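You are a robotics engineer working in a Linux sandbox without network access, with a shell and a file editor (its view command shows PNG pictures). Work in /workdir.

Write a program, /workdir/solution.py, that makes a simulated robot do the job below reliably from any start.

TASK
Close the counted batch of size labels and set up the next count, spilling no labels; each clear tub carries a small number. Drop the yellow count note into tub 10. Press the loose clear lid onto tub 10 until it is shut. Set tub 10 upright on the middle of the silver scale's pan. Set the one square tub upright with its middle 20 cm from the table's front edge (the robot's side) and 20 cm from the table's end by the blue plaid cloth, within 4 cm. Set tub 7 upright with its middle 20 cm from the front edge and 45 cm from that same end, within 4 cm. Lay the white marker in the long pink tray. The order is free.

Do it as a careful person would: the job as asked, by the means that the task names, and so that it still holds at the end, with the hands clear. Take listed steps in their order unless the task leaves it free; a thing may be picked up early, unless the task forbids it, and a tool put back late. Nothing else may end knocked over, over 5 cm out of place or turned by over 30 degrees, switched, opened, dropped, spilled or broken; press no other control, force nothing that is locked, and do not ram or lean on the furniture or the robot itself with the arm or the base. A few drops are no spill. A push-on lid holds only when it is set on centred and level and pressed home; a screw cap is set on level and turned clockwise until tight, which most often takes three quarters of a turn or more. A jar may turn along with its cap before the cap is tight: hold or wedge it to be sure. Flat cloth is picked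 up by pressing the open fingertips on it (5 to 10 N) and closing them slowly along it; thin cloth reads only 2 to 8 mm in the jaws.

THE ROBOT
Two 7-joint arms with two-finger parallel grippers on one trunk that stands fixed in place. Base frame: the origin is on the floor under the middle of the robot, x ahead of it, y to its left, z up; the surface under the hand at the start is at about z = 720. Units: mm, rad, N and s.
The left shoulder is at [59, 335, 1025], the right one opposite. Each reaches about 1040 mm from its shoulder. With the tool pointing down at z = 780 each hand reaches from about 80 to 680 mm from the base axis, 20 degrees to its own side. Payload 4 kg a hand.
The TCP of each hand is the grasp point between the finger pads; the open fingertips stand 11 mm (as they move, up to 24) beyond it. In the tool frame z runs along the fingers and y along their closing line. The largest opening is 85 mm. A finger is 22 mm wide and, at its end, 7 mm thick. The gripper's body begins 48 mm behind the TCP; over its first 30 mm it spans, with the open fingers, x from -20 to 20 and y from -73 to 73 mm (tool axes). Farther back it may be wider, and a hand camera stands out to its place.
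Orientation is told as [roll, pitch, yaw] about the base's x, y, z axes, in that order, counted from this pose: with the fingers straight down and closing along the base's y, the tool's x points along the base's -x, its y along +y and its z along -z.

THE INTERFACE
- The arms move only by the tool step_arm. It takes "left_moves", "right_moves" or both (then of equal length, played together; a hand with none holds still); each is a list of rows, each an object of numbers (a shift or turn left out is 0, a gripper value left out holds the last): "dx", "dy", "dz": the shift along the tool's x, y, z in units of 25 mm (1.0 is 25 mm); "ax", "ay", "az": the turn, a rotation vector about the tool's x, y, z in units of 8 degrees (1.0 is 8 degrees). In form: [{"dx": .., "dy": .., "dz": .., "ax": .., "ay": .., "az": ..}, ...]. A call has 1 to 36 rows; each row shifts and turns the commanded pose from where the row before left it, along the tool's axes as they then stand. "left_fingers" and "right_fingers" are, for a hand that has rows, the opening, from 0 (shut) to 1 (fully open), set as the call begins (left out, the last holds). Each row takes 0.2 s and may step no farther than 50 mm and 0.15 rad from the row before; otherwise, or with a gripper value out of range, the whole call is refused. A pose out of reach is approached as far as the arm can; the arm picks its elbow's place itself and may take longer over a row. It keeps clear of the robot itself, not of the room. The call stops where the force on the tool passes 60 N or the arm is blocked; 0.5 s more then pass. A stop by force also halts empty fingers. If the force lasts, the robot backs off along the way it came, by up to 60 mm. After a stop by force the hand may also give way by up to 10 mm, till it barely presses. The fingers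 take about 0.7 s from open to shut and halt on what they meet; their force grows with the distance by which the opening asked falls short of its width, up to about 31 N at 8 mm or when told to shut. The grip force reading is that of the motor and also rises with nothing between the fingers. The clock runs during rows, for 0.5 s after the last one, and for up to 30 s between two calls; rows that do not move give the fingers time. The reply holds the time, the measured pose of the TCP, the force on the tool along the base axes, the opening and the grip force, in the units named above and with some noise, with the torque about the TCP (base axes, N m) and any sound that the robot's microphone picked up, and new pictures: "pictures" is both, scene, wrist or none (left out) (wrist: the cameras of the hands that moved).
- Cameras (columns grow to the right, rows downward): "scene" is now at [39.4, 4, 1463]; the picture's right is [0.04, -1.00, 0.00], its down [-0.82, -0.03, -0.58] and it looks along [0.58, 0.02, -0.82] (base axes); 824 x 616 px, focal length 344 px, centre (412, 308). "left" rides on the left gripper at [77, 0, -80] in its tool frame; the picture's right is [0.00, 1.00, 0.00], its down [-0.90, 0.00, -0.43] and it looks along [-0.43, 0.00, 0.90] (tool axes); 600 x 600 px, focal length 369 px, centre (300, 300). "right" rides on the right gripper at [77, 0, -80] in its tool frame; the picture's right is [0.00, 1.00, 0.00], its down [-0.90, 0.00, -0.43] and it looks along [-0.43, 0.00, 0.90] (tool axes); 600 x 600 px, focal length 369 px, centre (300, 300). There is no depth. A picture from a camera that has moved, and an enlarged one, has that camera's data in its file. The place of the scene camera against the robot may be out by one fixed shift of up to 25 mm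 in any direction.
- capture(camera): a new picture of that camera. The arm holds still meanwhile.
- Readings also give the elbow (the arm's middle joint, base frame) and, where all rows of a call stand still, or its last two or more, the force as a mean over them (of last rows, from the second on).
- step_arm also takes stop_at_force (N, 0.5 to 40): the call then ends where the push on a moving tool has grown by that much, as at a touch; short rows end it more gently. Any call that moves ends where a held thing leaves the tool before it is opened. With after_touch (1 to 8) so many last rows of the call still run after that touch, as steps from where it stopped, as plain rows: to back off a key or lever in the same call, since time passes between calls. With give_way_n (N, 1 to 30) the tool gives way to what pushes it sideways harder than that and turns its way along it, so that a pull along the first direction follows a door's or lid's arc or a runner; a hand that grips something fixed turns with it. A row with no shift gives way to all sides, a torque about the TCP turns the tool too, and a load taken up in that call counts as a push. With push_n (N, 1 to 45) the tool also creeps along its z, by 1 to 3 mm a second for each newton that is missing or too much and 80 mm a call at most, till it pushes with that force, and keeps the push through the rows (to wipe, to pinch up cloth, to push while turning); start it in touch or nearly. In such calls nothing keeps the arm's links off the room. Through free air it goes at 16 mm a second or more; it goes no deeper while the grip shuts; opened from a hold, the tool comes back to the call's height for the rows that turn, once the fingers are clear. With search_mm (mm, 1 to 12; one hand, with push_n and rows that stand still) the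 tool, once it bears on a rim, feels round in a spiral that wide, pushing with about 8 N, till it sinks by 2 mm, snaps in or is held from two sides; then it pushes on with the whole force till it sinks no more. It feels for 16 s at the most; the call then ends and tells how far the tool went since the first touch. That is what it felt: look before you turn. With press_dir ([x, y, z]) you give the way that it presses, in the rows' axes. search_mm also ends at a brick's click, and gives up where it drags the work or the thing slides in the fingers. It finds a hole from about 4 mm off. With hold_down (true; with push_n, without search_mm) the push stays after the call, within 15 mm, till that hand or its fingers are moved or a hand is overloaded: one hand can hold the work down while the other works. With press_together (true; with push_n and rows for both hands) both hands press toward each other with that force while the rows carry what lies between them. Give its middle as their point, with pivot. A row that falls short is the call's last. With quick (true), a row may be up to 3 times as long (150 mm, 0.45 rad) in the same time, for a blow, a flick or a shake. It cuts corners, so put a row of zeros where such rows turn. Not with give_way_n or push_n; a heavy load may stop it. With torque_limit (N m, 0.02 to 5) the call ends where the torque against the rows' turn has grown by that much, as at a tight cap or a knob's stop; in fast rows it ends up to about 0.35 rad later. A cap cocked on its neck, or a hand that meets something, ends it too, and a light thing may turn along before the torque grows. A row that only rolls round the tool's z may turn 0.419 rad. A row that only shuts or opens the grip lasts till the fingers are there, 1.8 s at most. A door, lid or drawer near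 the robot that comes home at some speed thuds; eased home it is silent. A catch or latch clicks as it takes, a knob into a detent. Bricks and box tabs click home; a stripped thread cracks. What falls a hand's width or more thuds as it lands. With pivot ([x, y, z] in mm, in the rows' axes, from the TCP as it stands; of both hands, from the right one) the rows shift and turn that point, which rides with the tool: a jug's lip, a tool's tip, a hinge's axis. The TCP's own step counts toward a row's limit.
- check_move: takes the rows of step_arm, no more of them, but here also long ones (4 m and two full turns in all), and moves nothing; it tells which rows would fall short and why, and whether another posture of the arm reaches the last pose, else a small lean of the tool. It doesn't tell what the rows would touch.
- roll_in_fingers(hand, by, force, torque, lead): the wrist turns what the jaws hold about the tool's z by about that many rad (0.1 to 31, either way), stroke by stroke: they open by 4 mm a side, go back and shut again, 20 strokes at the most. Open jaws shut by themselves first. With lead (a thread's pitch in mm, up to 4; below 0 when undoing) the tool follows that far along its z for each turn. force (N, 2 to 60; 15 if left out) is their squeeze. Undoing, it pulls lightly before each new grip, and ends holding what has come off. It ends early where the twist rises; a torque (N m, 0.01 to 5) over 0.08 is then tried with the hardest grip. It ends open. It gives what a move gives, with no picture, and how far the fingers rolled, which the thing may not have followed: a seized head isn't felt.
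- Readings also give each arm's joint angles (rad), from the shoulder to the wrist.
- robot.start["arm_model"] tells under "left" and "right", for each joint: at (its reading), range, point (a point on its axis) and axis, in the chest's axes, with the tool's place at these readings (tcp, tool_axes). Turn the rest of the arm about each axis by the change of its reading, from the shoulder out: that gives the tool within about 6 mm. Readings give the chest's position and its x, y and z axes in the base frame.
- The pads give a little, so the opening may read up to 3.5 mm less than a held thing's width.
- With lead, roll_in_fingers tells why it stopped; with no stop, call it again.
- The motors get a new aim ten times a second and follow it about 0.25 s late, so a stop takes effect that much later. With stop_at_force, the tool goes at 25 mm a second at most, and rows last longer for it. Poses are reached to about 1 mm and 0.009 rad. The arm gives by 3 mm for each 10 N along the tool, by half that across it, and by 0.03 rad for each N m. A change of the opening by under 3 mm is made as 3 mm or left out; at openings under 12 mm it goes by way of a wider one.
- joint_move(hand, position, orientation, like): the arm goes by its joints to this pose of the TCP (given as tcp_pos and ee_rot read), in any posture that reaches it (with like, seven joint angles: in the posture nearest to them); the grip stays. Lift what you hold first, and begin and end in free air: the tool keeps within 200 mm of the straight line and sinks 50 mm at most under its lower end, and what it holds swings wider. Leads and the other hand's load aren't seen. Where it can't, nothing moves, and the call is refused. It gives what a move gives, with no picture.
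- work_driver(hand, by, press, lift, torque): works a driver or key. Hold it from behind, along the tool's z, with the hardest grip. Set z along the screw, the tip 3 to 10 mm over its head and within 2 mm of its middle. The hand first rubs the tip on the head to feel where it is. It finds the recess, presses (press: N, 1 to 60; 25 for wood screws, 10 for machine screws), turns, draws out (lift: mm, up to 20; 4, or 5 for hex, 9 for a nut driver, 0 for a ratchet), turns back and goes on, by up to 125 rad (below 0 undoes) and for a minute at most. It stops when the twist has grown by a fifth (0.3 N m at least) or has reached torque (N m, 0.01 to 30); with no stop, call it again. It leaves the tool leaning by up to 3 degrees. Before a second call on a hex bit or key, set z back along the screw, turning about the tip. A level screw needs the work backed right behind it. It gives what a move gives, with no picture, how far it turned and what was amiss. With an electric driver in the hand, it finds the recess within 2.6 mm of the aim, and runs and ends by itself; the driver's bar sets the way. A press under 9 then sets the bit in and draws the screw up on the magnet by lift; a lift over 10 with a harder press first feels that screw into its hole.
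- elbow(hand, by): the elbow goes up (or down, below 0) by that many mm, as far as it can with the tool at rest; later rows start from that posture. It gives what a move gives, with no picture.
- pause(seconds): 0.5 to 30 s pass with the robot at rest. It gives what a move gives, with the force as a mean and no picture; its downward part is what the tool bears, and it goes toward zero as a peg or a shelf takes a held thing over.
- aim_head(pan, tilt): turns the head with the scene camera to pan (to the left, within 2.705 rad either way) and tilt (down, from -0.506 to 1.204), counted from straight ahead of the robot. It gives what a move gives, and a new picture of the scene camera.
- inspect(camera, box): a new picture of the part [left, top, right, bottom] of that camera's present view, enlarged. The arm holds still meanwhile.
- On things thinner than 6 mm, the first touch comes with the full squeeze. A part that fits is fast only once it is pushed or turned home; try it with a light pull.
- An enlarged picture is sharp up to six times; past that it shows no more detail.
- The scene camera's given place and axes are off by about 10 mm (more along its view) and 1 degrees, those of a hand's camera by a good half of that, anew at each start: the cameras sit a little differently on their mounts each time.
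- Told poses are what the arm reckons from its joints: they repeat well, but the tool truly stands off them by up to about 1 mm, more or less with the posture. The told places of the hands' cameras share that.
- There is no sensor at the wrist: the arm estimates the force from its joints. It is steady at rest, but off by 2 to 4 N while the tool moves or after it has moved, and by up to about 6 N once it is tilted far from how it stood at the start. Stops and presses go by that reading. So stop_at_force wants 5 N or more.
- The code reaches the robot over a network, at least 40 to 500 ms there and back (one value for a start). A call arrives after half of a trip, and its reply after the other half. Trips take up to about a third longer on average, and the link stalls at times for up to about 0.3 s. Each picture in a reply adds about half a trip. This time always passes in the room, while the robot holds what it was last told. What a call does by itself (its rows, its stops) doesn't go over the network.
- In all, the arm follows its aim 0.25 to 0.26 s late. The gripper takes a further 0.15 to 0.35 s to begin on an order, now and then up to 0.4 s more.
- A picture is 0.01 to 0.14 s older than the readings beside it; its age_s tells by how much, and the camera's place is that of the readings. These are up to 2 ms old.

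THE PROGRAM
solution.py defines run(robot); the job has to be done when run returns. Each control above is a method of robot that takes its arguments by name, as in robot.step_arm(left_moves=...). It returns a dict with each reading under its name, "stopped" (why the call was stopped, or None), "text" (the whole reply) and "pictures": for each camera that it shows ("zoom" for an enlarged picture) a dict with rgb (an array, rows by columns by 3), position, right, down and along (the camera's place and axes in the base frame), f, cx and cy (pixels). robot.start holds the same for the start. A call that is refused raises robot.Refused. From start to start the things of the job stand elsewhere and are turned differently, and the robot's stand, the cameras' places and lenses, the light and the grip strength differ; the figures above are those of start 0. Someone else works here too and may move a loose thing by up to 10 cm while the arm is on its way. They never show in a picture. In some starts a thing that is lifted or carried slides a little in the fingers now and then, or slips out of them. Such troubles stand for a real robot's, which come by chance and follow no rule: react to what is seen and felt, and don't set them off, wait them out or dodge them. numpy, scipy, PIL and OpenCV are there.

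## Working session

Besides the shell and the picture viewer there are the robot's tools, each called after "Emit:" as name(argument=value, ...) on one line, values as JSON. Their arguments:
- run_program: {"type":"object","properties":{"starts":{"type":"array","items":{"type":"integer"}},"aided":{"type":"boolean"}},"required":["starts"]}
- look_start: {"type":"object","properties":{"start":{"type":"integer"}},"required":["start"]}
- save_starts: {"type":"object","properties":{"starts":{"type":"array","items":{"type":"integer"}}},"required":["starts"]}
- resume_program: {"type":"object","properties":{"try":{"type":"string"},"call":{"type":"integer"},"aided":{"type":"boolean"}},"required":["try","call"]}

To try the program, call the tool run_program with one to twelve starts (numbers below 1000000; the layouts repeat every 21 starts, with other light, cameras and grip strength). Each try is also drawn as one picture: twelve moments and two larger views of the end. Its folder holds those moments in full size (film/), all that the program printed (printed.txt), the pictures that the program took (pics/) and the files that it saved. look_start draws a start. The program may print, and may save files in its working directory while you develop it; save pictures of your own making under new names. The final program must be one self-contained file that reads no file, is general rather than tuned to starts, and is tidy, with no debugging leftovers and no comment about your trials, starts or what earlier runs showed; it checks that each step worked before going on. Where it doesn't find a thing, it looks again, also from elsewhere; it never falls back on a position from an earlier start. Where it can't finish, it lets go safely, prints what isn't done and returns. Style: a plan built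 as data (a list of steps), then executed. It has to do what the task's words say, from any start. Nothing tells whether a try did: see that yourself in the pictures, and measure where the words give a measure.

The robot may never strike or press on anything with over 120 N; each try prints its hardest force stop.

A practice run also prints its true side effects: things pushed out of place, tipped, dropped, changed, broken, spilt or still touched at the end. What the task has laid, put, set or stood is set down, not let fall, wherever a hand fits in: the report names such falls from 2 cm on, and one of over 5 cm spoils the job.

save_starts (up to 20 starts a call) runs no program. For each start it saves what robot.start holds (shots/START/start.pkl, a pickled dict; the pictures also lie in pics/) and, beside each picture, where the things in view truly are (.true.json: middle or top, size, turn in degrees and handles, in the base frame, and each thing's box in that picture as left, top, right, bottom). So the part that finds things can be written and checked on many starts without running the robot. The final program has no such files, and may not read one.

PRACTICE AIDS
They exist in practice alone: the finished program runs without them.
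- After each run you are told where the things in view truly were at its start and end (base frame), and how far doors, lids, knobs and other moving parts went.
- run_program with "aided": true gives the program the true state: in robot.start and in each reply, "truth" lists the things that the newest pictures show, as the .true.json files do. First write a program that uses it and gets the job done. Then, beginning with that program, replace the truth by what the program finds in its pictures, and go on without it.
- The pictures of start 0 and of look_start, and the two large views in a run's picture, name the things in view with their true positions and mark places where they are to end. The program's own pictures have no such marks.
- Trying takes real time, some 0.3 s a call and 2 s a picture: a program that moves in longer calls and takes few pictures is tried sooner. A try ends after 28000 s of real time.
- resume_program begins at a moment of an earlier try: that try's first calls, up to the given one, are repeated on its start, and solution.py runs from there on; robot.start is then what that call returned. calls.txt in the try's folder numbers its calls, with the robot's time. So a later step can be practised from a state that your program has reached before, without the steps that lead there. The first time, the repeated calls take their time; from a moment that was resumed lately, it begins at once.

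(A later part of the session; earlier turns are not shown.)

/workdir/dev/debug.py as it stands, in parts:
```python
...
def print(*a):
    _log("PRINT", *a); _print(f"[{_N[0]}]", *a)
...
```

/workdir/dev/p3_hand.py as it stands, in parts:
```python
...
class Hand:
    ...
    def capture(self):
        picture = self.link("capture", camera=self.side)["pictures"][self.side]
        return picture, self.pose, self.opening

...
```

View /workdir/runs/061_start8409/film.png

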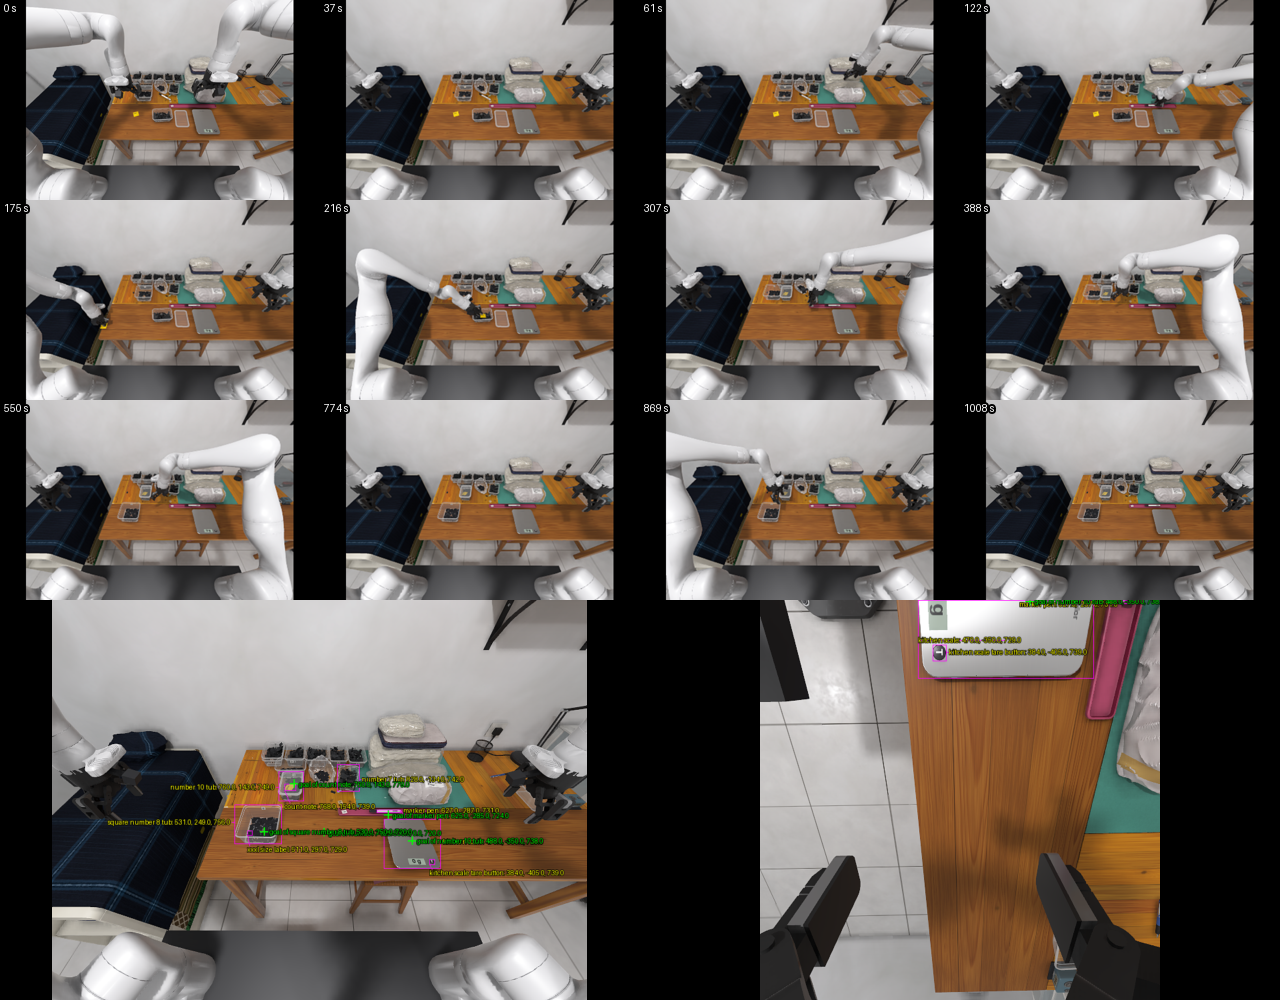

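```bash
cd /workdir/runs/061_start8409 && ls && ls pics | grep png | wc -l && ls pics | grep png | tr '\n' ' ' && sed -n 60,215p calls.txt | cut -c1-130; cat /workdir/dev/show.py
```

```text
calls.txt
film
film.png
pics
printed.txt
solution.py
153
000_left.png 000_right.png 000_scene.png 005_left.png 009_left.png 013_left.png 017_left.png 020_left.png 023_left.png 027_right.png 031_right.png 035_right.png 039_right.png 042_right.png 045_right.png 048_right.png 051_right.png 058_right.png 078_right.png 081_right.png 087_left.png 089_left.png 090_zoom.png 094_left.png 100_left.png 112_left.png 127_left.png 134_left.png 136_left.png 139_left.png 141_left.png 143_left.png 149_left.png 154_right.png 157_right.png 162_right.png 173_right.png 183_right.png 185_right.png 187_right.png 190_right.png 193_left.png 197_left.png 200_left.png 203_left.png 206_left.png 209_left.png 212_right.png 215_right.png 218_right.png 222_right.png 225_right.png 227_right.png 230_left.png 233_left.png 236_left.png 239_left.png 242_left.png 257_left.png 261_right.png 265_right.png 266_zoom.png 268_right.png 271_right.png 274_right.png 277_left.png 280_left.png 282_left.png 285_left.png 288_left.png 292_left.png 295_left.png 297_left.png 300_right.png 303_right.png 306_right.png 310_right.png 313_right.png 315_right.png 319_left.png 323_left.png 325_left.png 327_left.png 329_left.png 332_left.png 335_left.png 339_left.png 342_left.png 344_left.png 347_right.png 350_right.png 353_right.png 356_right.png 360_right.png 362_right.png 365_left.png 367_left.png 369_left.png 371_left.png 373_left.png 375_left.png 378_left.png 380_left.png 382_left.png 384_left.png 386_left.png 388_left.png 389_zoom.png 391_left.png 392_zoom.png 394_left.png 395_zoom.png 398_left.png 401_left.png 403_left.png 406_left.png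 409_left.png 412_left.png 415_left.png 417_left.png 421_right.png 424_right.png 427_right.png 430_right.png 433_right.png 435_right.png 439_left.png 443_left.png 445_left.png 449_right.png 451_right.png 453_right.png 456_right.png 460_left.png 462_left.png 464_left.png 467_left.png 470_left.png 473_left.png 476_left.png 479_left.png 482_right.png 485_right.png 488_right.png 491_right.png 494_right.png 496_right.png 500_left.png 504_left.png 506_left.png 509_left.png 511_left.png 515_right.png 60 131.3 s step_arm
61 131.5 s capture
62 134.1 s joint_move
63 135.5 s step_arm
64 135.7 s capture
65 137.2 s step_arm
66 140.7 s joint_move
67 145.2 s joint_move
68 145.4 s capture
69 151.9 s joint_move
70 152.1 s capture
71 152.4 s inspect
72 156.0 s joint_move
73 157.1 s step_arm
74 157.3 s capture
75 158.7 s step_arm
76 163.0 s joint_move
77 164.9 s step_arm
78 166.0 s step_arm
79 166.2 s capture
80 167.7 s step_arm
81 168.7 s step_arm
82 170.3 s step_arm
83 174.8 s step_arm
84 176.1 s step_arm
85 177.7 s step_arm
86 181.3 s joint_move
87 183.2 s step_arm
88 184.3 s step_arm
89 184.6 s capture
90 186.1 s step_arm
91 190.0 s joint_move
92 191.7 s step_arm
93 192.6 s step_arm
94 194.2 s step_arm
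95 196.5 s step_arm
96 198.0 s step_arm
97 198.9 s step_arm
98 200.0 s step_arm
99 201.9 s step_arm
100 204.7 s step_arm
101 208.2 s step_arm
102 208.5 s capture
103 210.9 s step_arm
104 213.9 s step_arm
105 215.2 s step_arm
106 216.1 s step_arm
107 220.4 s step_arm
108 220.6 s capture
109 225.4 s pause
110 225.7 s capture
111 230.5 s pause
112 230.7 s capture
113 235.6 s pause
114 235.8 s capture
115 240.6 s pause
116 240.8 s capture
117 242.7 s step_arm
118 244.1 s step_arm
119 248.0 s joint_move
120 249.7 s step_arm
121 250.0 s capture
122 260.4 s joint_move
123 263.1 s joint_move
124 264.3 s step_arm
125 264.5 s capture
126 265.9 s step_arm
127 267.9 s joint_move
128 268.1 s capture
129 273.2 s joint_move
130 275.1 s step_arm
131 277.0 s step_arm
132 277.2 s capture
133 279.3 s step_arm
134 281.2 s step_arm
135 282.9 s step_arm
136 283.9 s step_arm
137 285.2 s step_arm
138 286.1 s step_arm
139 289.8 s step_arm
140 294.3 s step_arm
141 295.6 s step_arm
142 295.8 s capture
143 297.9 s step_arm
144 299.4 s step_arm
145 300.9 s step_arm
146 301.8 s step_arm
147 303.3 s step_arm
148 304.8 s step_arm
149 307.1 s joint_move
150 308.8 s step_arm
151 309.0 s capture
152 310.9 s step_arm
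153 311.1 s capture
154 314.2 s joint_move
155 314.4 s capture
156 327.5 s joint_move
157 327.7 s capture
158 341.6 s joint_move
159 343.1 s step_arm
160 343.3 s capture
161 346.4 s joint_move
162 347.3 s step_arm
163 347.5 s capture
164 348.7 s step_arm
165 353.1 s joint_move
166 353.4 s capture
167 357.5 s joint_move
168 358.4 s step_arm
169 358.6 s capture
170 359.8 s step_arm
171 362.0 s joint_move
172 362.2 s capture
173 365.8 s joint_move
174 366.0 s capture
175 372.0 s joint_move
176 373.5 s step_arm
177 373.7 s capture
178 376.7 s joint_move
179 377.6 s step_arm
180 377.8 s capture
181 379.1 s step_arm
182 383.5 s joint_move
183 383.7 s capture
184 387.8 s joint_move
185 388.8 s step_arm
186 388.9 s capture
187 390.2 s step_arm
188 392.4 s joint_move
189 392.6 s capture
190 396.1 s joint_move
191 396.3 s capture
192 404.1 s joint_move
193 407.6 s joint_move
194 407.8 s capture
195 409.3 s step_arm
196 409.5 s capture
197 412.2 s joint_move
198 413.8 s step_arm
199 414.0 s capture
200 416.2 s joint_move
201 417.9 s step_arm
202 418.1 s capture
203 420.8 s joint_move
204 422.7 s step_arm
205 422.9 s capture
206 424.4 s step_arm
207 426.6 s step_arm
208 427.9 s step_arm
209 428.8 s step_arm
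210 430.1 s step_arm
211 433.4 s step_arm
212 435.3 s step_arm
213 436.6 s step_arm
214 437.5 s step_arm
215 439.1 s step_arm
# show.py run:call ... -> my/a.png with the best fit of each thing
exec(open('/workdir/dev/lib.py').read())
SH={s.name:s for s in THINGS+(SHUT_TUB,)}
ims=[]; size=500; cols=3
for a in sys.argv[1:]:
    if a.startswith('s='): size=int(a[2:]); continue
    if a.startswith('c='): cols=int(a[2:]); continue
    run,ns=a.split(':'); R=recs(run)
    for n in ns.split(','):
        r=next(r for r in R if r['n']==int(n)); v=mk(r); im=v.rgb.astype('u1').copy()
        for name in {f[0] for f in r['fits']}&set(SH):
            f=max((f for f in r['fits'] if f[0]==name),key=lambda f:f[3][0]); im=draw(v,SH[name],Pose(f[1],f[2]),im)
        cv2.putText(im,n,(5,590),0,1,(255,255,0),2); ims.append(im)
save(ims,cols,'a',size)
```

```bash
cd /workdir && python3 -c "
import cv2,numpy as np
d='runs/061_start8409/pics/'
names='143_left 149_left 154_right 157_right 162_right 173_right 183_right 185_right 187_right'.split()
ims=[]
for n in names:
    im=cv2.resize(cv2.imread(d+n+'.png'),(450,450)); cv2.putText(im,n,(5,440),0,0.8,(0,255,255),2); ims.append(im)
cv2.imwrite('my/a.png',np.vstack([np.hstack(ims[i:i+3]) for i in (0,3,6)]))
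"
```

```text
(no output)
```

View /workdir/my/a.png

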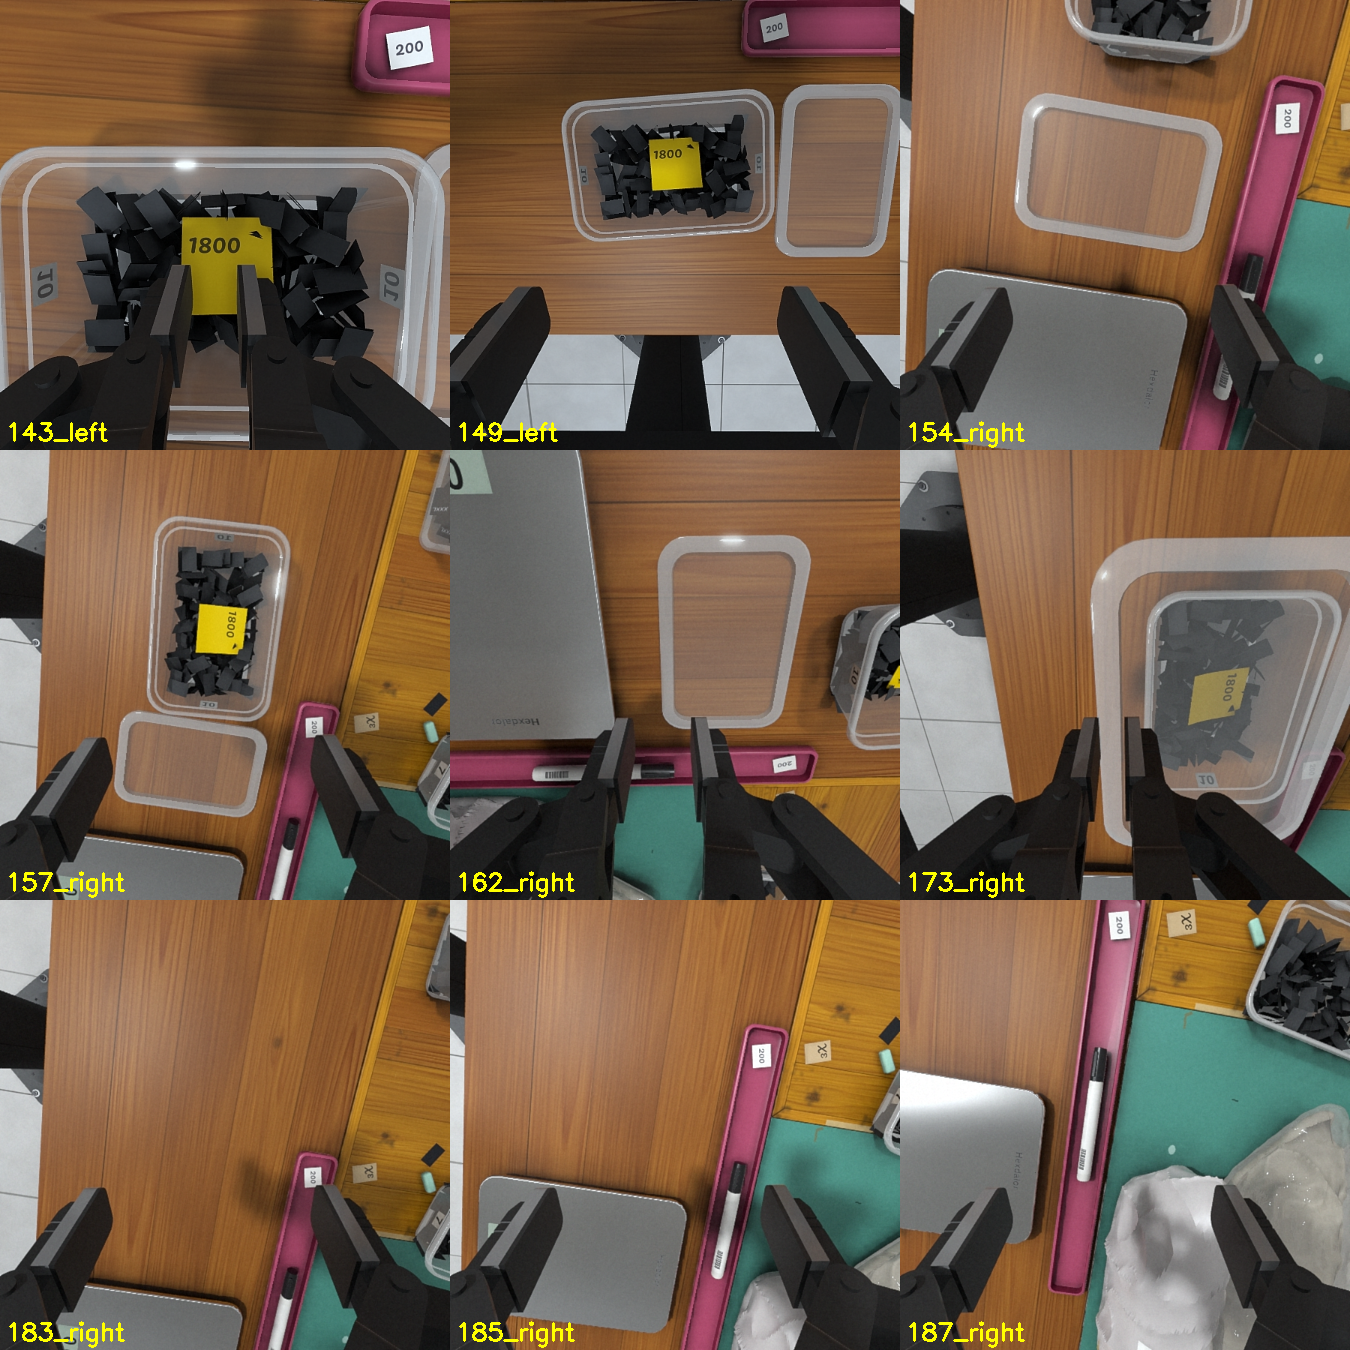

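```bash
cd /workdir && ls runs/061_start8409/film && cat dev/xr.sh && cat dev/debug.py && sed -n 1,60p dev/xs.py
```

```text
00_0s.png
01_37s.png
02_61s.png
03_122s.png
04_175s.png
05_216s.png
06_307s.png
07_388s.png
08_550s.png
09_774s.png
10_869s.png
11_1008s.png
#!/bin/sh
# xr.sh exp.py run : parts + debug + world restored from that run's log (for resume); exp defines exp(w)
cd /workdir; python3 - $2 > /tmp/model.py <<'PY'
import pickle,sys,re,numpy as np
run=sys.argv[1]; n=int(run.split('start')[1])%21
s=pickle.load(open(f'shots/{n}/start.pkl','rb'))
def L(x): return {k:L(v) for k,v in x.items()} if isinstance(x,dict) else np.asarray(x).tolist()
print("_MODEL =",L({k:s[k] for k in ('arm_model','chest position','chest axes')}))
log=open(f'runs/{run}/log.txt').read()
num=lambda t:[float(x) for x in t.split()]
print('_MOUNTS =',[(num(m[1]),num(m[2])) for m in re.finditer(r'mount \w+ \[(.*?)\] \[(.*?)\]',log)][:2])
m=re.search(r'table \[(.*?)\] (\S+)',log); print('_TABLE =',(num(m[1]),float(m[2])))
print('_WHERE =',{m[1]:(num(m[2]),float(m[3])) for m in re.finditer(r'survey (.*?) \[(.*?)\] (\S+)',log)})
print('''
def _run(robot):
    robot.start.update(_MODEL); w=World(robot)
    if 'left_tcp_pos' not in robot.start: w.link('pause',seconds=0.5)
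    for h,(p,r) in zip(w.hands,_MOUNTS): h.mount=Pose(np.array(p),cv2.Rodrigues(np.radians(r))[0])
    w.table=level(*_TABLE); w.corner=TableCorner("the table", 280, -450, 0, 0, wooden)
    for s in THINGS:
        if s.name in _WHERE: w.where[s]=level(*_WHERE[s.name])
    exp(w)
def hide(w):
    h=w.working; h.rise(); h.swing(Pose(np.array([200,700*h.sign,1040.]),down(90*h.sign))); w.link('aim_head',pan=2.6,tilt=-0.5)
''')
PY
cat dev/p[0-9]_*.py dev/debug.py /tmp/model.py $1 > solution.py


# ==== development only: log of calls and findings
import pickle, traceback, time as _time
np.set_printoptions(precision=1, suppress=True, linewidth=200)
_TN = {'the note':'count note','the lid':'tub lid','tub 10':'number 10 tub','tub 10 with its lid':'tub lid','tub 7':'number 7 tub','the square tub':'square number 8 tub','the scale':'kitchen scale','the tray':'long pink tray','the marker':'marker pen'}
_L = []; _V = []; _T = {}; _N = [0]; _W = []; _OUT = []
def _log(*a):
    _L.append(f"[{_N[0]}] " + " ".join(str(x) for x in a))
_print = print
def print(*a):
    _log("PRINT", *a); _print(f"[{_N[0]}]", *a)
_call = Link.__call__
def _logged(self, control, **k):
    o = _call(self, control, **k); _N[0] += 1
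    if o.get('truth') is not None:
        _T.clear(); _T.update({t['name']: t for t in o['truth']})
    side = k.get('hand') or k.get('camera') or ('left' if 'left_moves' in k else 'right')
    if control in ('step_arm', 'joint_move'):
        extra = [l[:160] for l in o['text'].split('\n') if not l.startswith(('left_','right_','chest','head','time_s','pictures','left joints','right joints'))]
        opt = {a: (round(b, 2) if isinstance(b, float) else b) for a, b in k.items() if a in ('stop_at_force','push_n', side+'_fingers')}
        _log(f"t{o['time_s']:.0f}", control[:5], side[0], len(k.get(side+'_moves', ())), opt or '', np.array(o[side+'_tcp_pos']), np.degrees(o[side+'_ee_rot']).round(), 'w', o[side+'_grip_width'], 'F', o[side+'_force'], extra or '')
    return o
Link.__call__ = _logged
_vinit = View.__init__
def _view(self, picture, mount=None, tool=None, opening=OPEN):
    _vinit(self, picture, mount, tool, opening); self.n = _N[0]
    if mount is not None and not any(v['picture'] is picture for v in _V):
        _V.append(dict(n=_N[0], picture=picture, mount=(mount.p, mount.R), tool=tool and (tool.p, tool.R), opening=opening, truth=dict(_T), fits=[]))
    self.rec = next((v for v in _V if v['picture'] is picture), None)
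View.__init__ = _view
def _err(shape, pose):
    t = _T.get(_TN.get(shape.name))
    if not t: return ''
    return f"ERR {pose.p[:2] - t['centre'][:2]} {wrap(pose.yaw - 90 - (t.get('yaw') or 0), 90):.1f} truez {t['centre'][2]} tilt {t.get('tilt')}"
_support = support
def support(shape, views, pose):
    r = _support(shape, views, pose)
    if len(views) == 1 and views[0].rec:
        _log('   fit', shape.name, pose.p, f"yaw {pose.yaw:.1f} tilt {pose.tilt:.1f} s {r[0]:.2f} v {r[1]:.2f}", _err(shape, pose) if r[0] > .5 else '')
        views[0].rec['fits'].append((shape.name, pose.p, pose.R, r))
    return r
_ls = least_squares
def least_squares(f, x, **k):
    r = _ls(f, x, **k)
    if k['f_scale'] < 1: _log('inliers', int(np.sum(np.all(abs(f(r.x).reshape(2, -1)) < 1.2, axis=0))), len(f(r.x)) // 2)
    return r
_read = read_number
def read_number(view, frame):
    r = _read(view, frame); _log('   number', r); view.rec['fits'].append(('sticker', frame.p, frame.R, r)); return r
_stock = World.take_stock
def _stocked(self):
    _W.append(self); r = _stock(self)
    for h in self.hands: _log('mount', h.side, h.mount.p, np.degrees(rotvec(h.mount.R)))
    _log('table', self.table.p, round(self.table.yaw, 2), self.side)
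    for s, p in self.where.items(): _log('survey', s.name, p.p, round(p.yaw, 1))
    return r
World.take_stock = _stocked
_perform = perform
def perform(world, step):
    _log('=====', step.words); return _perform(world, step)
_run = run
def run(robot):
    try:
        _run(robot)
    except Exception:
        print(traceback.format_exc())
    finally:
        open('log.txt', 'w').write("\n".join(_L) + "\n")
        pickle.dump(_V, open('views.pkl', 'wb'))
        _print('calls', _N[0], 'cpu', round(_time.process_time()))
def _differs(self, other):
    change = cv2.blur(bright(*cv2.split(self.rgb)) - bright(*cv2.split(other.rgb)), (3, 3))
    n = _T.get('count note'); t = _T.get('number 10 tub')
    _log('   change', np.sum(abs(change - np.median(change)) > 0.45), (t['centre'][:2], t['yaw']) if t else '', [int(c[2]) - 720 for c in n['own_corners']] if n else '')
    return _dif(self, other)
_dif = View.differs_from; View.differs_from = _differs
def seat_only(world):
    lid = find_lid(world)
    if lid.p[2] < TABLE_Z + 30:
        world.locate(TUB_10)
    set_lid_on(world)
    world.locate(LID)
    if not lid_is_seated(world):
        raise Trouble("the lid lies off the tub's rim")
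    world.ok = True
def tr(n):
    t=_T.get(n); return t and (t['centre'], t.get('yaw'), t.get('tilt'))
def exp(w):
    w.working=w.hands[1]; w.known_at[TUB_10]=w.where[TUB_10].p; del w.where[NOTE]
    tub=w.locate(TUB_10); w.locate(LID)
    for off,yaw in CASES:
        goal=level(at_height(tub.p+np.r_[off,0],TABLE_Z+LID_ON_TUB),tub.yaw+yaw)
        plan=plan_carry(w,LID,[goal]); hold=fetch(w,LID,plan); h=plan.hand
        h.move(goal.shifted(30*Z)@hold)
        h.taken_at=None; h.grip(30); w.let_go(); h.look()
        print('CASE',off,yaw,'lid',tr('tub lid'),'tub',tr('number 10 tub'))
        w.ok=False
        r=perform(w,Step('seat',seat_only,lambda w:w.ok))
        print('RESULT',r,'lid',tr('tub lid'),'tub',tr('number 10 tub'))
        if not r: break
        tub=w.where[TUB_10]
    hide(w)
```

View /workdir/runs/061_start8409/film/06_307s.png

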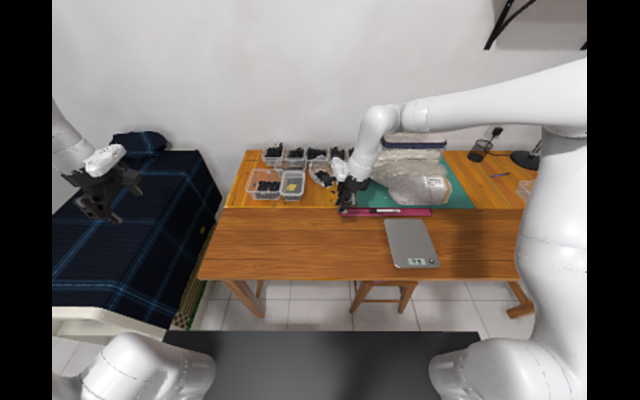

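```bash
cd /workdir && cat > solution.py <<'E'
def run(robot):
    def show(o):
        T={t['name']:t for t in o['truth']}
        print(round(o['time_s'],1), {n:(T[n]['centre'],T[n].get('yaw'),T[n].get('tilt')) for n in ('number 10 tub','tub lid') if n in T}, [int(c[2])-720 for c in T['count note']['own_corners']] if 'count note' in T else '')
    print(robot.start['right_tcp_pos'], robot.start['right_grip_width'], robot.start['right_force'])
    show(robot.capture(camera='right'))
    for k in range(12):
        robot.pause(seconds=0.5)
        show(robot.capture(camera='right'))
    robot.aim_head(pan=2.6,tilt=-0.5)
E
```

```text
(no output)
```

Emit:
resume_program(try="061_start8409", call=145, aided=true)

```text
start 8409: the program crashed; ended at 301 s after 1 calls; force stops 0; side effects: tub stock/cap is still touched; picture: runs/062_start8409/film.png
truly, at the start (base frame, mm): count note middle [540.0, 210.0, 721.0], its own corners [[511.0, 223.0, 722.0], [526.0, 182.0, 722.0], [569.0, 197.0, 720.0], [554.0, 238.0, 720.0]], 100% lying open; number 10 tub middle [507.0, -11.0, 749.0], turned 4.0 degrees; kitchen scale pan top [488.0, -350.0, 738.0], turned -90.0 degrees; marker pen middle [734.0, -42.0, 727.0], turned -37.0 degrees; pen tray top [625.0, -285.0, 724.0], turned -90.0 degrees; number 7 tub middle [828.0, -134.0, 742.0], turned -101.0 degrees; square number 8 tub middle [750.0, 156.0, 756.0], turned -90.0 degrees; tub lid middle [500.0, -170.0, 723.0], turned -90.0 degrees; kitchen scale middle [470.0, -350.0, 729.0], turned -90.0 degrees; kitchen scale tare button middle [384.0, -405.0, 739.0], slid to -0.0 (shut 0.0, open 2.0); xxxl size label middle [692.0, 132.0, 728.0], its own corners [[698.0, 144.0, 730.0], [686.0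, 143.0, 725.0], [685.0, 120.0, 726.0], [698.0, 120.0, 733.0]], 100% lying open; xxxl size label middle [700.0, 164.0, 729.0], its own corners [[709.0, 174.0, 730.0], [695.0, 177.0, 729.0], [691.0, 153.0, 728.0], [704.0, 151.0, 730.0]], 100% lying open; xxxl size label middle [697.0, 193.0, 727.0], its own corners [[703.0, 206.0, 725.0], [689.0, 204.0, 725.0], [692.0, 180.0, 727.0], [706.0, 182.0, 728.0]], 100% lying open; xxxl size label middle [698.0, 124.0, 729.0], its own corners [[694.0, 137.0, 727.0], [707.0, 135.0, 731.0], [703.0, 111.0, 731.0], [690.0, 113.0, 728.0]], 100% lying open; xxxl size label middle [705.0, 186.0, 730.0], its own corners [[709.0, 172.0, 731.0], [718.0, 182.0, 733.0], [702.0, 199.0, 728.0], [692.0, 189.0, 728.0]], 100% lying open; xxl size label middle [701.0, 148.0, 727.0], its own corners [[703.0, 134.0, 726.0], [690.0, 140.0, 725.0], [699.0, 162.0, 728.0], [712.0, 156.0, 728.0]], 100% lying open
truly, at the end (base frame, mm): count note middle [514.0, -16.0, 740.0], its own corners [[494.0, 8.0, 750.0], [490.0, -36.0, 745.0], [533.0, -39.0, 731.0], [538.0, 4.0, 736.0]], 100% lying open; number 10 tub middle [506.0, -12.0, 749.0], turned 3.0 degrees; kitchen scale pan top [488.0, -350.0, 738.0], turned -90.0 degrees; marker pen middle [627.0, -287.0, 731.0], turned 0.0 degrees; pen tray top [625.0, -285.0, 724.0], turned -90.0 degrees; number 7 tub middle [828.0, -134.0, 742.0], turned -101.0 degrees; square number 8 tub middle [750.0, 156.0, 756.0], turned -90.0 degrees; tub lid middle [506.0, -12.0, 778.0], turned -177.0 degrees; count slip middle [626.0, -103.0, 724.0], its own corners [[615.0, -95.0, 725.0], [620.0, -116.0, 725.0], [638.0, -112.0, 725.0], [633.0, -90.0, 725.0]], 100% lying open; tape tag middle [683.0, -90.0, 721.0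], turned -72.0 degrees; marker cap middle [626.0, -230.0, 732.0], turned 0.0 degrees; xxxl size label middle [692.0, 132.0, 728.0], its own corners [[698.0, 144.0, 730.0], [686.0, 143.0, 725.0], [685.0, 120.0, 726.0], [698.0, 120.0, 733.0]], 100% lying open; xxxl size label middle [698.0, 124.0, 729.0], its own corners [[694.0, 137.0, 727.0], [707.0, 135.0, 731.0], [703.0, 111.0, 731.0], [690.0, 113.0, 728.0]], 100% lying open; xxxl size label middle [706.0, 115.0, 727.0], its own corners [[715.0, 125.0, 728.0], [702.0, 128.0, 726.0], [697.0, 105.0, 726.0], [710.0, 102.0, 727.0]], 100% lying open; xxxl size label middle [719.0, 107.0, 730.0], its own corners [[730.0, 116.0, 730.0], [732.0, 103.0, 730.0], [709.0, 98.0, 729.0], [706.0, 112.0, 731.0]], 100% lying open; xxl size label middle [701.0, 148.0, 727.0], its own corners [[703.0, 134.0, 726.0], [690.0, 140.0, 725.0], [699.0, 162.0, 728.0], [712.0, 156.0, 728.0]], 100% lying open
truly, parts that move: kitchen scale tare button slides from 0 (shut) to 2 (open) mm: -0 at the start, -0 to -0 on the way, -0 at the end
[456.8, -15.5, 801.2] 23.9 [-1.2, -1.6, 0.1]
Traceback (most recent call last):
  File "solution.py", line 6, in run
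    show(robot.capture(camera='right'))
    ~~~~^^^^^^^^^^^^^^^^^^^^^^^^^^^^^^^
  File "solution.py", line 4, in show
    print(round(o['time_s'],1), {n:(T[n]['centre'],T[n].get('yaw'),T[n].get('tilt')) for n in ('number 10 tub','tub lid') if n in T}, [int(c[2])-720 for c in T['count note']['own_corners']] if 'count note' in T else '')
                ~^^^^^^^^^^
KeyError: 'time_s'
```

```bash
cd /workdir && cat > solution.py <<'E'
def run(robot):
    def show(t,o):
        T={t['name']:t for t in o['truth']}
        print(round(t,1), {n:(T[n]['centre'],T[n].get('yaw'),T[n].get('tilt')) for n in ('number 10 tub','tub lid') if n in T}, [int(c[2])-720 for c in T['count note']['own_corners']] if 'count note' in T else '')
    robot.step_arm(right_moves=[{}])
    robot.step_arm(right_moves=[{'dz':-0.4}]*3)
    for k in range(10):
        t=robot.pause(seconds=0.5)['time_s']
        show(t,robot.capture(camera='scene'))
    robot.aim_head(pan=2.6,tilt=-0.5)
E
```

```text
(no output)
```

Emit:
resume_program(try="061_start8409", call=145, aided=true)

```text
start 8409: the program ran to its end; ended at 322 s after 23 calls; force stops 0; side effects: none; picture: runs/063_start8409/film.png
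truly, at the start (base frame, mm): count note middle [540.0, 210.0, 721.0], its own corners [[511.0, 223.0, 722.0], [526.0, 182.0, 722.0], [569.0, 197.0, 720.0], [554.0, 238.0, 720.0]], 100% lying open; number 10 tub middle [507.0, -11.0, 749.0], turned 4.0 degrees; kitchen scale pan top [488.0, -350.0, 738.0], turned -90.0 degrees; marker pen middle [734.0, -42.0, 727.0], turned -37.0 degrees; pen tray top [625.0, -285.0, 724.0], turned -90.0 degrees; number 7 tub middle [828.0, -134.0, 742.0], turned -101.0 degrees; square number 8 tub middle [750.0, 156.0, 756.0], turned -90.0 degrees; tub lid middle [500.0, -170.0, 723.0], turned -90.0 degrees; kitchen scale middle [470.0, -350.0, 729.0], turned -90.0 degrees; kitchen scale tare button middle [384.0, -405.0, 739.0], slid to -0.0 (shut 0.0, open 2.0); xxxl size label middle [692.0, 132.0, 728.0], its own corners [[698.0, 144.0, 730.0], [686.0, 143.0, 725.0], [685.0, 120.0, 726.0], [698.0, 120.0, 733.0]], 100% lying open; xxxl size label middle [700.0, 164.0, 729.0], its own corners [[709.0, 174.0, 730.0], [695.0, 177.0, 729.0], [691.0, 153.0, 728.0], [704.0, 151.0, 730.0]], 100% lying open; xxxl size label middle [697.0, 193.0, 727.0], its own corners [[703.0, 206.0, 725.0], [689.0, 204.0, 725.0], [692.0, 180.0, 727.0], [706.0, 182.0, 728.0]], 100% lying open; xxxl size label middle [698.0, 124.0, 729.0], its own corners [[694.0, 137.0, 727.0], [707.0, 135.0, 731.0], [703.0, 111.0, 731.0], [690.0, 113.0, 728.0]], 100% lying open; xxxl size label middle [705.0, 186.0, 730.0], its own corners [[709.0, 172.0, 731.0], [718.0, 182.0, 733.0], [702.0, 199.0, 728.0], [692.0, 189.0, 728.0]], 100% lying open; xxl size label middle [701.0, 148.0, 727.0], its own corners [[703.0, 134.0, 726.0], [690.0, 140.0, 725.0], [699.0, 162.0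, 728.0], [712.0, 156.0, 728.0]], 100% lying open
truly, at the end (base frame, mm): count slip middle [626.0, -103.0, 724.0], its own corners [[615.0, -95.0, 725.0], [620.0, -116.0, 725.0], [638.0, -112.0, 725.0], [633.0, -90.0, 725.0]], 100% lying open; long pink tray middle [625.0, -285.0, 725.0], turned -90.0 degrees; kitchen scale middle [470.0, -350.0, 729.0], turned -90.0 degrees
truly, parts that move: kitchen scale tare button slides from 0 (shut) to 2 (open) mm: -0 at the start, -0 to -0 on the way, -0 at the end
304.5 {'number 10 tub': ([758.0, 135.0, 749.0], 88.0, 0), 'tub lid': ([758.0, 135.0, 778.0], -91.0, 0)} [26, 24, 13, 16]
306.1 {'number 10 tub': ([758.0, 135.0, 749.0], 88.0, 0), 'tub lid': ([758.0, 135.0, 778.0], -91.0, 0)} [27, 24, 13, 15]
307.6 {'number 10 tub': ([758.0, 135.0, 749.0], 88.0, 0), 'tub lid': ([758.0, 135.0, 778.0], -91.0, 0)} [27, 24, 13, 15]
309.1 {'number 10 tub': ([758.0, 135.0, 749.0], 88.0, 0), 'tub lid': ([758.0, 135.0, 778.0], -91.0, 0)} [27, 24, 13, 15]
310.7 {'number 10 tub': ([758.0, 135.0, 749.0], 88.0, 0), 'tub lid': ([758.0, 135.0, 778.0], -91.0, 0)} [27, 24, 13, 15]
312.2 {'number 10 tub': ([758.0, 135.0, 749.0], 88.0, 0), 'tub lid': ([758.0, 135.0, 778.0], -91.0, 0)} [27, 24, 13, 15]
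313.8 {'number 10 tub': ([758.0, 135.0, 749.0], 88.0, 0), 'tub lid': ([758.0, 135.0, 778.0], -91.0, 0)} [27, 24, 13, 15]
315.4 {'number 10 tub': ([758.0, 135.0, 749.0], 88.0, 0), 'tub lid': ([758.0, 135.0, 778.0], -91.0, 0)} [27, 24, 13, 15]
316.9 {'number 10 tub': ([758.0, 135.0, 749.0], 88.0, 0), 'tub lid': ([758.0, 135.0, 778.0], -91.0, 0)} [27, 24, 13, 15]
318.5 {'number 10 tub': ([758.0, 135.0, 749.0], 88.0, 0), 'tub lid': ([758.0, 135.0, 778.0], -91.0, 0)} [27, 24, 13, 15]
```

```bash
cd /workdir && cat > solution.py <<'E'
def run(robot):
    def show(t,o):
        T={t['name']:t for t in o['truth']}
        print(t, {n:(T[n]['centre'],T[n].get('yaw'),T[n].get('tilt')) for n in ('number 10 tub','tub lid') if n in T}, [int(c[2])-720 for c in T['count note']['own_corners']] if 'count note' in T else '')
    for k in range(14):
        show(k,robot.capture(camera='right'))
    o=robot.step_arm(right_moves=[{}]); print(o['time_s'],o['right_force'])
    show(k,robot.capture(camera='right'))
    for k in range(3):
        o=robot.step_arm(right_moves=[{'dz':-0.4}]); print(o['time_s'],o['right_force'], o['right_tcp_pos'])
        show(k,robot.capture(camera='right'))
    robot.step_arm(right_moves=[{'dz':-2}]*4+[{'ay':1}]*12)
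    robot.aim_head(pan=2.6,tilt=-0.5)
E
```

```text
(no output)
```

Emit:
resume_program(try="061_start8409", call=145, aided=true)

```text
start 8409: the program ran to its end; ended at 317 s after 24 calls; force stops 0; side effects: none; picture: runs/064_start8409/film.png
truly, at the start (base frame, mm): count note middle [540.0, 210.0, 721.0], its own corners [[511.0, 223.0, 722.0], [526.0, 182.0, 722.0], [569.0, 197.0, 720.0], [554.0, 238.0, 720.0]], 100% lying open; number 10 tub middle [507.0, -11.0, 749.0], turned 4.0 degrees; kitchen scale pan top [488.0, -350.0, 738.0], turned -90.0 degrees; marker pen middle [734.0, -42.0, 727.0], turned -37.0 degrees; pen tray top [625.0, -285.0, 724.0], turned -90.0 degrees; number 7 tub middle [828.0, -134.0, 742.0], turned -101.0 degrees; square number 8 tub middle [750.0, 156.0, 756.0], turned -90.0 degrees; tub lid middle [500.0, -170.0, 723.0], turned -90.0 degrees; kitchen scale middle [470.0, -350.0, 729.0], turned -90.0 degrees; kitchen scale tare button middle [384.0, -405.0, 739.0], slid to -0.0 (shut 0.0, open 2.0); xxxl size label middle [692.0, 132.0, 728.0], its own corners [[698.0, 144.0, 730.0], [686.0, 143.0, 725.0], [685.0, 120.0, 726.0], [698.0, 120.0, 733.0]], 100% lying open; xxxl size label middle [700.0, 164.0, 729.0], its own corners [[709.0, 174.0, 730.0], [695.0, 177.0, 729.0], [691.0, 153.0, 728.0], [704.0, 151.0, 730.0]], 100% lying open; xxxl size label middle [697.0, 193.0, 727.0], its own corners [[703.0, 206.0, 725.0], [689.0, 204.0, 725.0], [692.0, 180.0, 727.0], [706.0, 182.0, 728.0]], 100% lying open; xxxl size label middle [698.0, 124.0, 729.0], its own corners [[694.0, 137.0, 727.0], [707.0, 135.0, 731.0], [703.0, 111.0, 731.0], [690.0, 113.0, 728.0]], 100% lying open; xxxl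 size label middle [705.0, 186.0, 730.0], its own corners [[709.0, 172.0, 731.0], [718.0, 182.0, 733.0], [702.0, 199.0, 728.0], [692.0, 189.0, 728.0]], 100% lying open; xxl size label middle [701.0, 148.0, 727.0], its own corners [[703.0, 134.0, 726.0], [690.0, 140.0, 725.0], [699.0, 162.0, 728.0], [712.0, 156.0, 728.0]], 100% lying open
truly, at the end (base frame, mm): square number 8 tub middle [750.0, 156.0, 756.0], turned -90.0 degrees; xxxl size label middle [725.0, 171.0, 729.0], its own corners [[728.0, 184.0, 730.0], [715.0, 180.0, 731.0], [722.0, 157.0, 728.0], [735.0, 161.0, 727.0]], 100% lying open
truly, parts that move: kitchen scale tare button slides from 0 (shut) to 2 (open) mm: -0 at the start, -0 to -0 on the way, -0 at the end
0 {'number 10 tub': ([506.0, -12.0, 749.0], 3.0, 0), 'tub lid': ([506.0, -12.0, 778.0], -177.0, 0)} [30, 26, 12, 16]
1 {'number 10 tub': ([506.0, -12.0, 749.0], 3.0, 0), 'tub lid': ([506.0, -12.0, 778.0], -177.0, 0)} [30, 25, 11, 16]
2 {'number 10 tub': ([506.0, -12.0, 749.0], 3.0, 0), 'tub lid': ([506.0, -12.0, 778.0], -177.0, 0)} [30, 25, 12, 16]
3 {'number 10 tub': ([506.0, -12.0, 749.0], 3.0, 0), 'tub lid': ([506.0, -12.0, 778.0], -177.0, 0)} [29, 25, 12, 15]
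4 {'number 10 tub': ([507.0, -12.0, 749.0], 3.0, 0), 'tub lid': ([507.0, -13.0, 778.0], -177.0, 0)} [28, 25, 13, 15]
5 {'number 10 tub': ([512.0, -12.0, 749.0], 4.0, 0), 'tub lid': ([511.0, -12.0, 778.0], -177.0, 0)} [28, 25, 12, 15]
6 {'number 10 tub': ([512.0, -12.0, 749.0], 4.0, 0), 'tub lid': ([512.0, -12.0, 778.0], -177.0, 0)} [27, 24, 13, 16]
7 {'number 10 tub': ([512.0, -12.0, 749.0], 4.0, 0), 'tub lid': ([512.0, -12.0, 778.0], -177.0, 0)} [27, 24, 13, 16]
8 {'number 10 tub': ([512.0, -12.0, 749.0], 4.0, 0), 'tub lid': ([512.0, -12.0, 778.0], -177.0, 0)} [27, 24, 13, 16]
9 {'number 10 tub': ([512.0, -12.0, 749.0], 4.0, 0), 'tub lid': ([512.0, -12.0, 778.0], -177.0, 0)} [27, 24, 13, 16]
10 {'number 10 tub': ([512.0, -12.0, 749.0], 4.0, 0), 'tub lid': ([512.0, -12.0, 778.0], -177.0, 0)} [26, 24, 13, 16]
11 {'number 10 tub': ([512.0, -12.0, 749.0], 4.0, 0), 'tub lid': ([512.0, -12.0, 778.0], -177.0, 0)} [27, 24, 14, 16]
12 {'number 10 tub': ([512.0, -12.0, 749.0], 4.0, 0), 'tub lid': ([512.0, -12.0, 778.0], -177.0, 0)} [27, 24, 13, 16]
13 {'number 10 tub': ([512.0, -12.0, 749.0], 4.0, 0), 'tub lid': ([512.0, -12.0, 778.0], -177.0, 0)} [27, 24, 13, 16]
306.4 [-1.2, -1.5, 0.1]
13 {'number 10 tub': ([512.0, -12.0, 749.0], 4.0, 0), 'tub lid': ([512.0, -12.0, 778.0], -177.0, 0)} [27, 24, 13, 16]
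307.6 [-0.7, -2.0, -0.6] [456.8, -15.9, 811.1]
0 {'number 10 tub': ([512.0, -12.0, 749.0], 4.0, 0), 'tub lid': ([512.0, -12.0, 778.0], -177.0, 0)} [27, 23, 13, 16]
308.9 [-0.9, -1.5, -0.5] [457.6, -16.0, 821.5]
1 {'number 10 tub': ([577.0, -39.0, 749.0], -22.0, 0), 'tub lid': ([577.0, -39.0, 778.0], 157.0, 0)} [27, 23, 12, 16]
310.1 [-1.2, -0.7, 0.4] [457.6, -15.8, 831.6]
2 {'number 10 tub': ([598.0, -47.0, 749.0], -36.0, 0), 'tub lid': ([598.0, -47.0, 778.0], 143.0, 0)} [27, 19, 10, 18]
```

```bash
cd /workdir && cat dev/xdrop.py | head -70; cat > solution.py <<'E'
def run(robot):
    def show(t,o):
        T={t['name']:t for t in o['truth']}
        print(t, {n:(T[n]['centre'],T[n].get('yaw')) for n in ('number 10 tub',) if n in T}, [int(c[2])-720 for c in T['count note']['own_corners']] if 'count note' in T else '')
    show(0,robot.capture(camera='right'))
    for k in range(10):
        o=robot.pause(seconds=6)
        show(o['time_s'],robot.capture(camera='right'))
    print([t['name'] for t in robot.capture(camera='right')['truth']])
    robot.step_arm(right_moves=[{'dz':-2}]*4+[{'ay':1}]*12)
    robot.aim_head(pan=2.6,tilt=-0.5)
E
```

```text
def truth_of(w,name):
    return next((t for t in w.link.readings['truth'] if t['name']==name),None)
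def tubpose(w):
    t=truth_of(w,'number 10 tub'); return level((*t['centre'][:2],776.5),t['yaw']-90)
def state(w,tag,t0,end):
    w.link('capture',camera='left'); tub=tubpose(w); n=truth_of(w,'count note')
    c=(tub@end).inverse().apply(n['own_corners'])+[0,0,56.5] if n else None
    print(tag,'tub',(tub.p-t0.p)[:2],round(tub.yaw-t0.yaw),'note',None if c is None else c.round().astype(int).tolist())
def trial(robot,lean,xt,zt,opening=10,back=40):
    w=mkworld(robot); h=w.hands[0]; w.link('capture',camera='left'); t0=tubpose(w)
    end=min([level((0,0,0),180*k) for k in (0,1)],key=lambda e:norm((t0@e).apply([70,0,0])-h.shoulder)); E=t0@end
    opts=[E@tips_at((xt,0,zt),turn(Y,lean)@down(f)) for f in (90,-90)]
    g=min(opts,key=lambda p:p.gap(h.pose)[1]-300*min(0.3,h.arm.margin([h.pose,p.shifted(60*Z),p])))
    h.move(g.shifted(60*Z),stride=25); h.move(g.shifted(10*Z),stride=15);  h.move(g,stride=5)
    state(w,'held',t0,end); h.step([{}],opening); state(w,'open',t0,end)
    h.move(g.backed(back),stride=8); state(w,'back',t0,end)
    h.move(h.pose.shifted(40*Z),stride=15); state(w,'up',t0,end)
    for s in (3,10): w.link('pause',seconds=s); state(w,s,t0,end)
```

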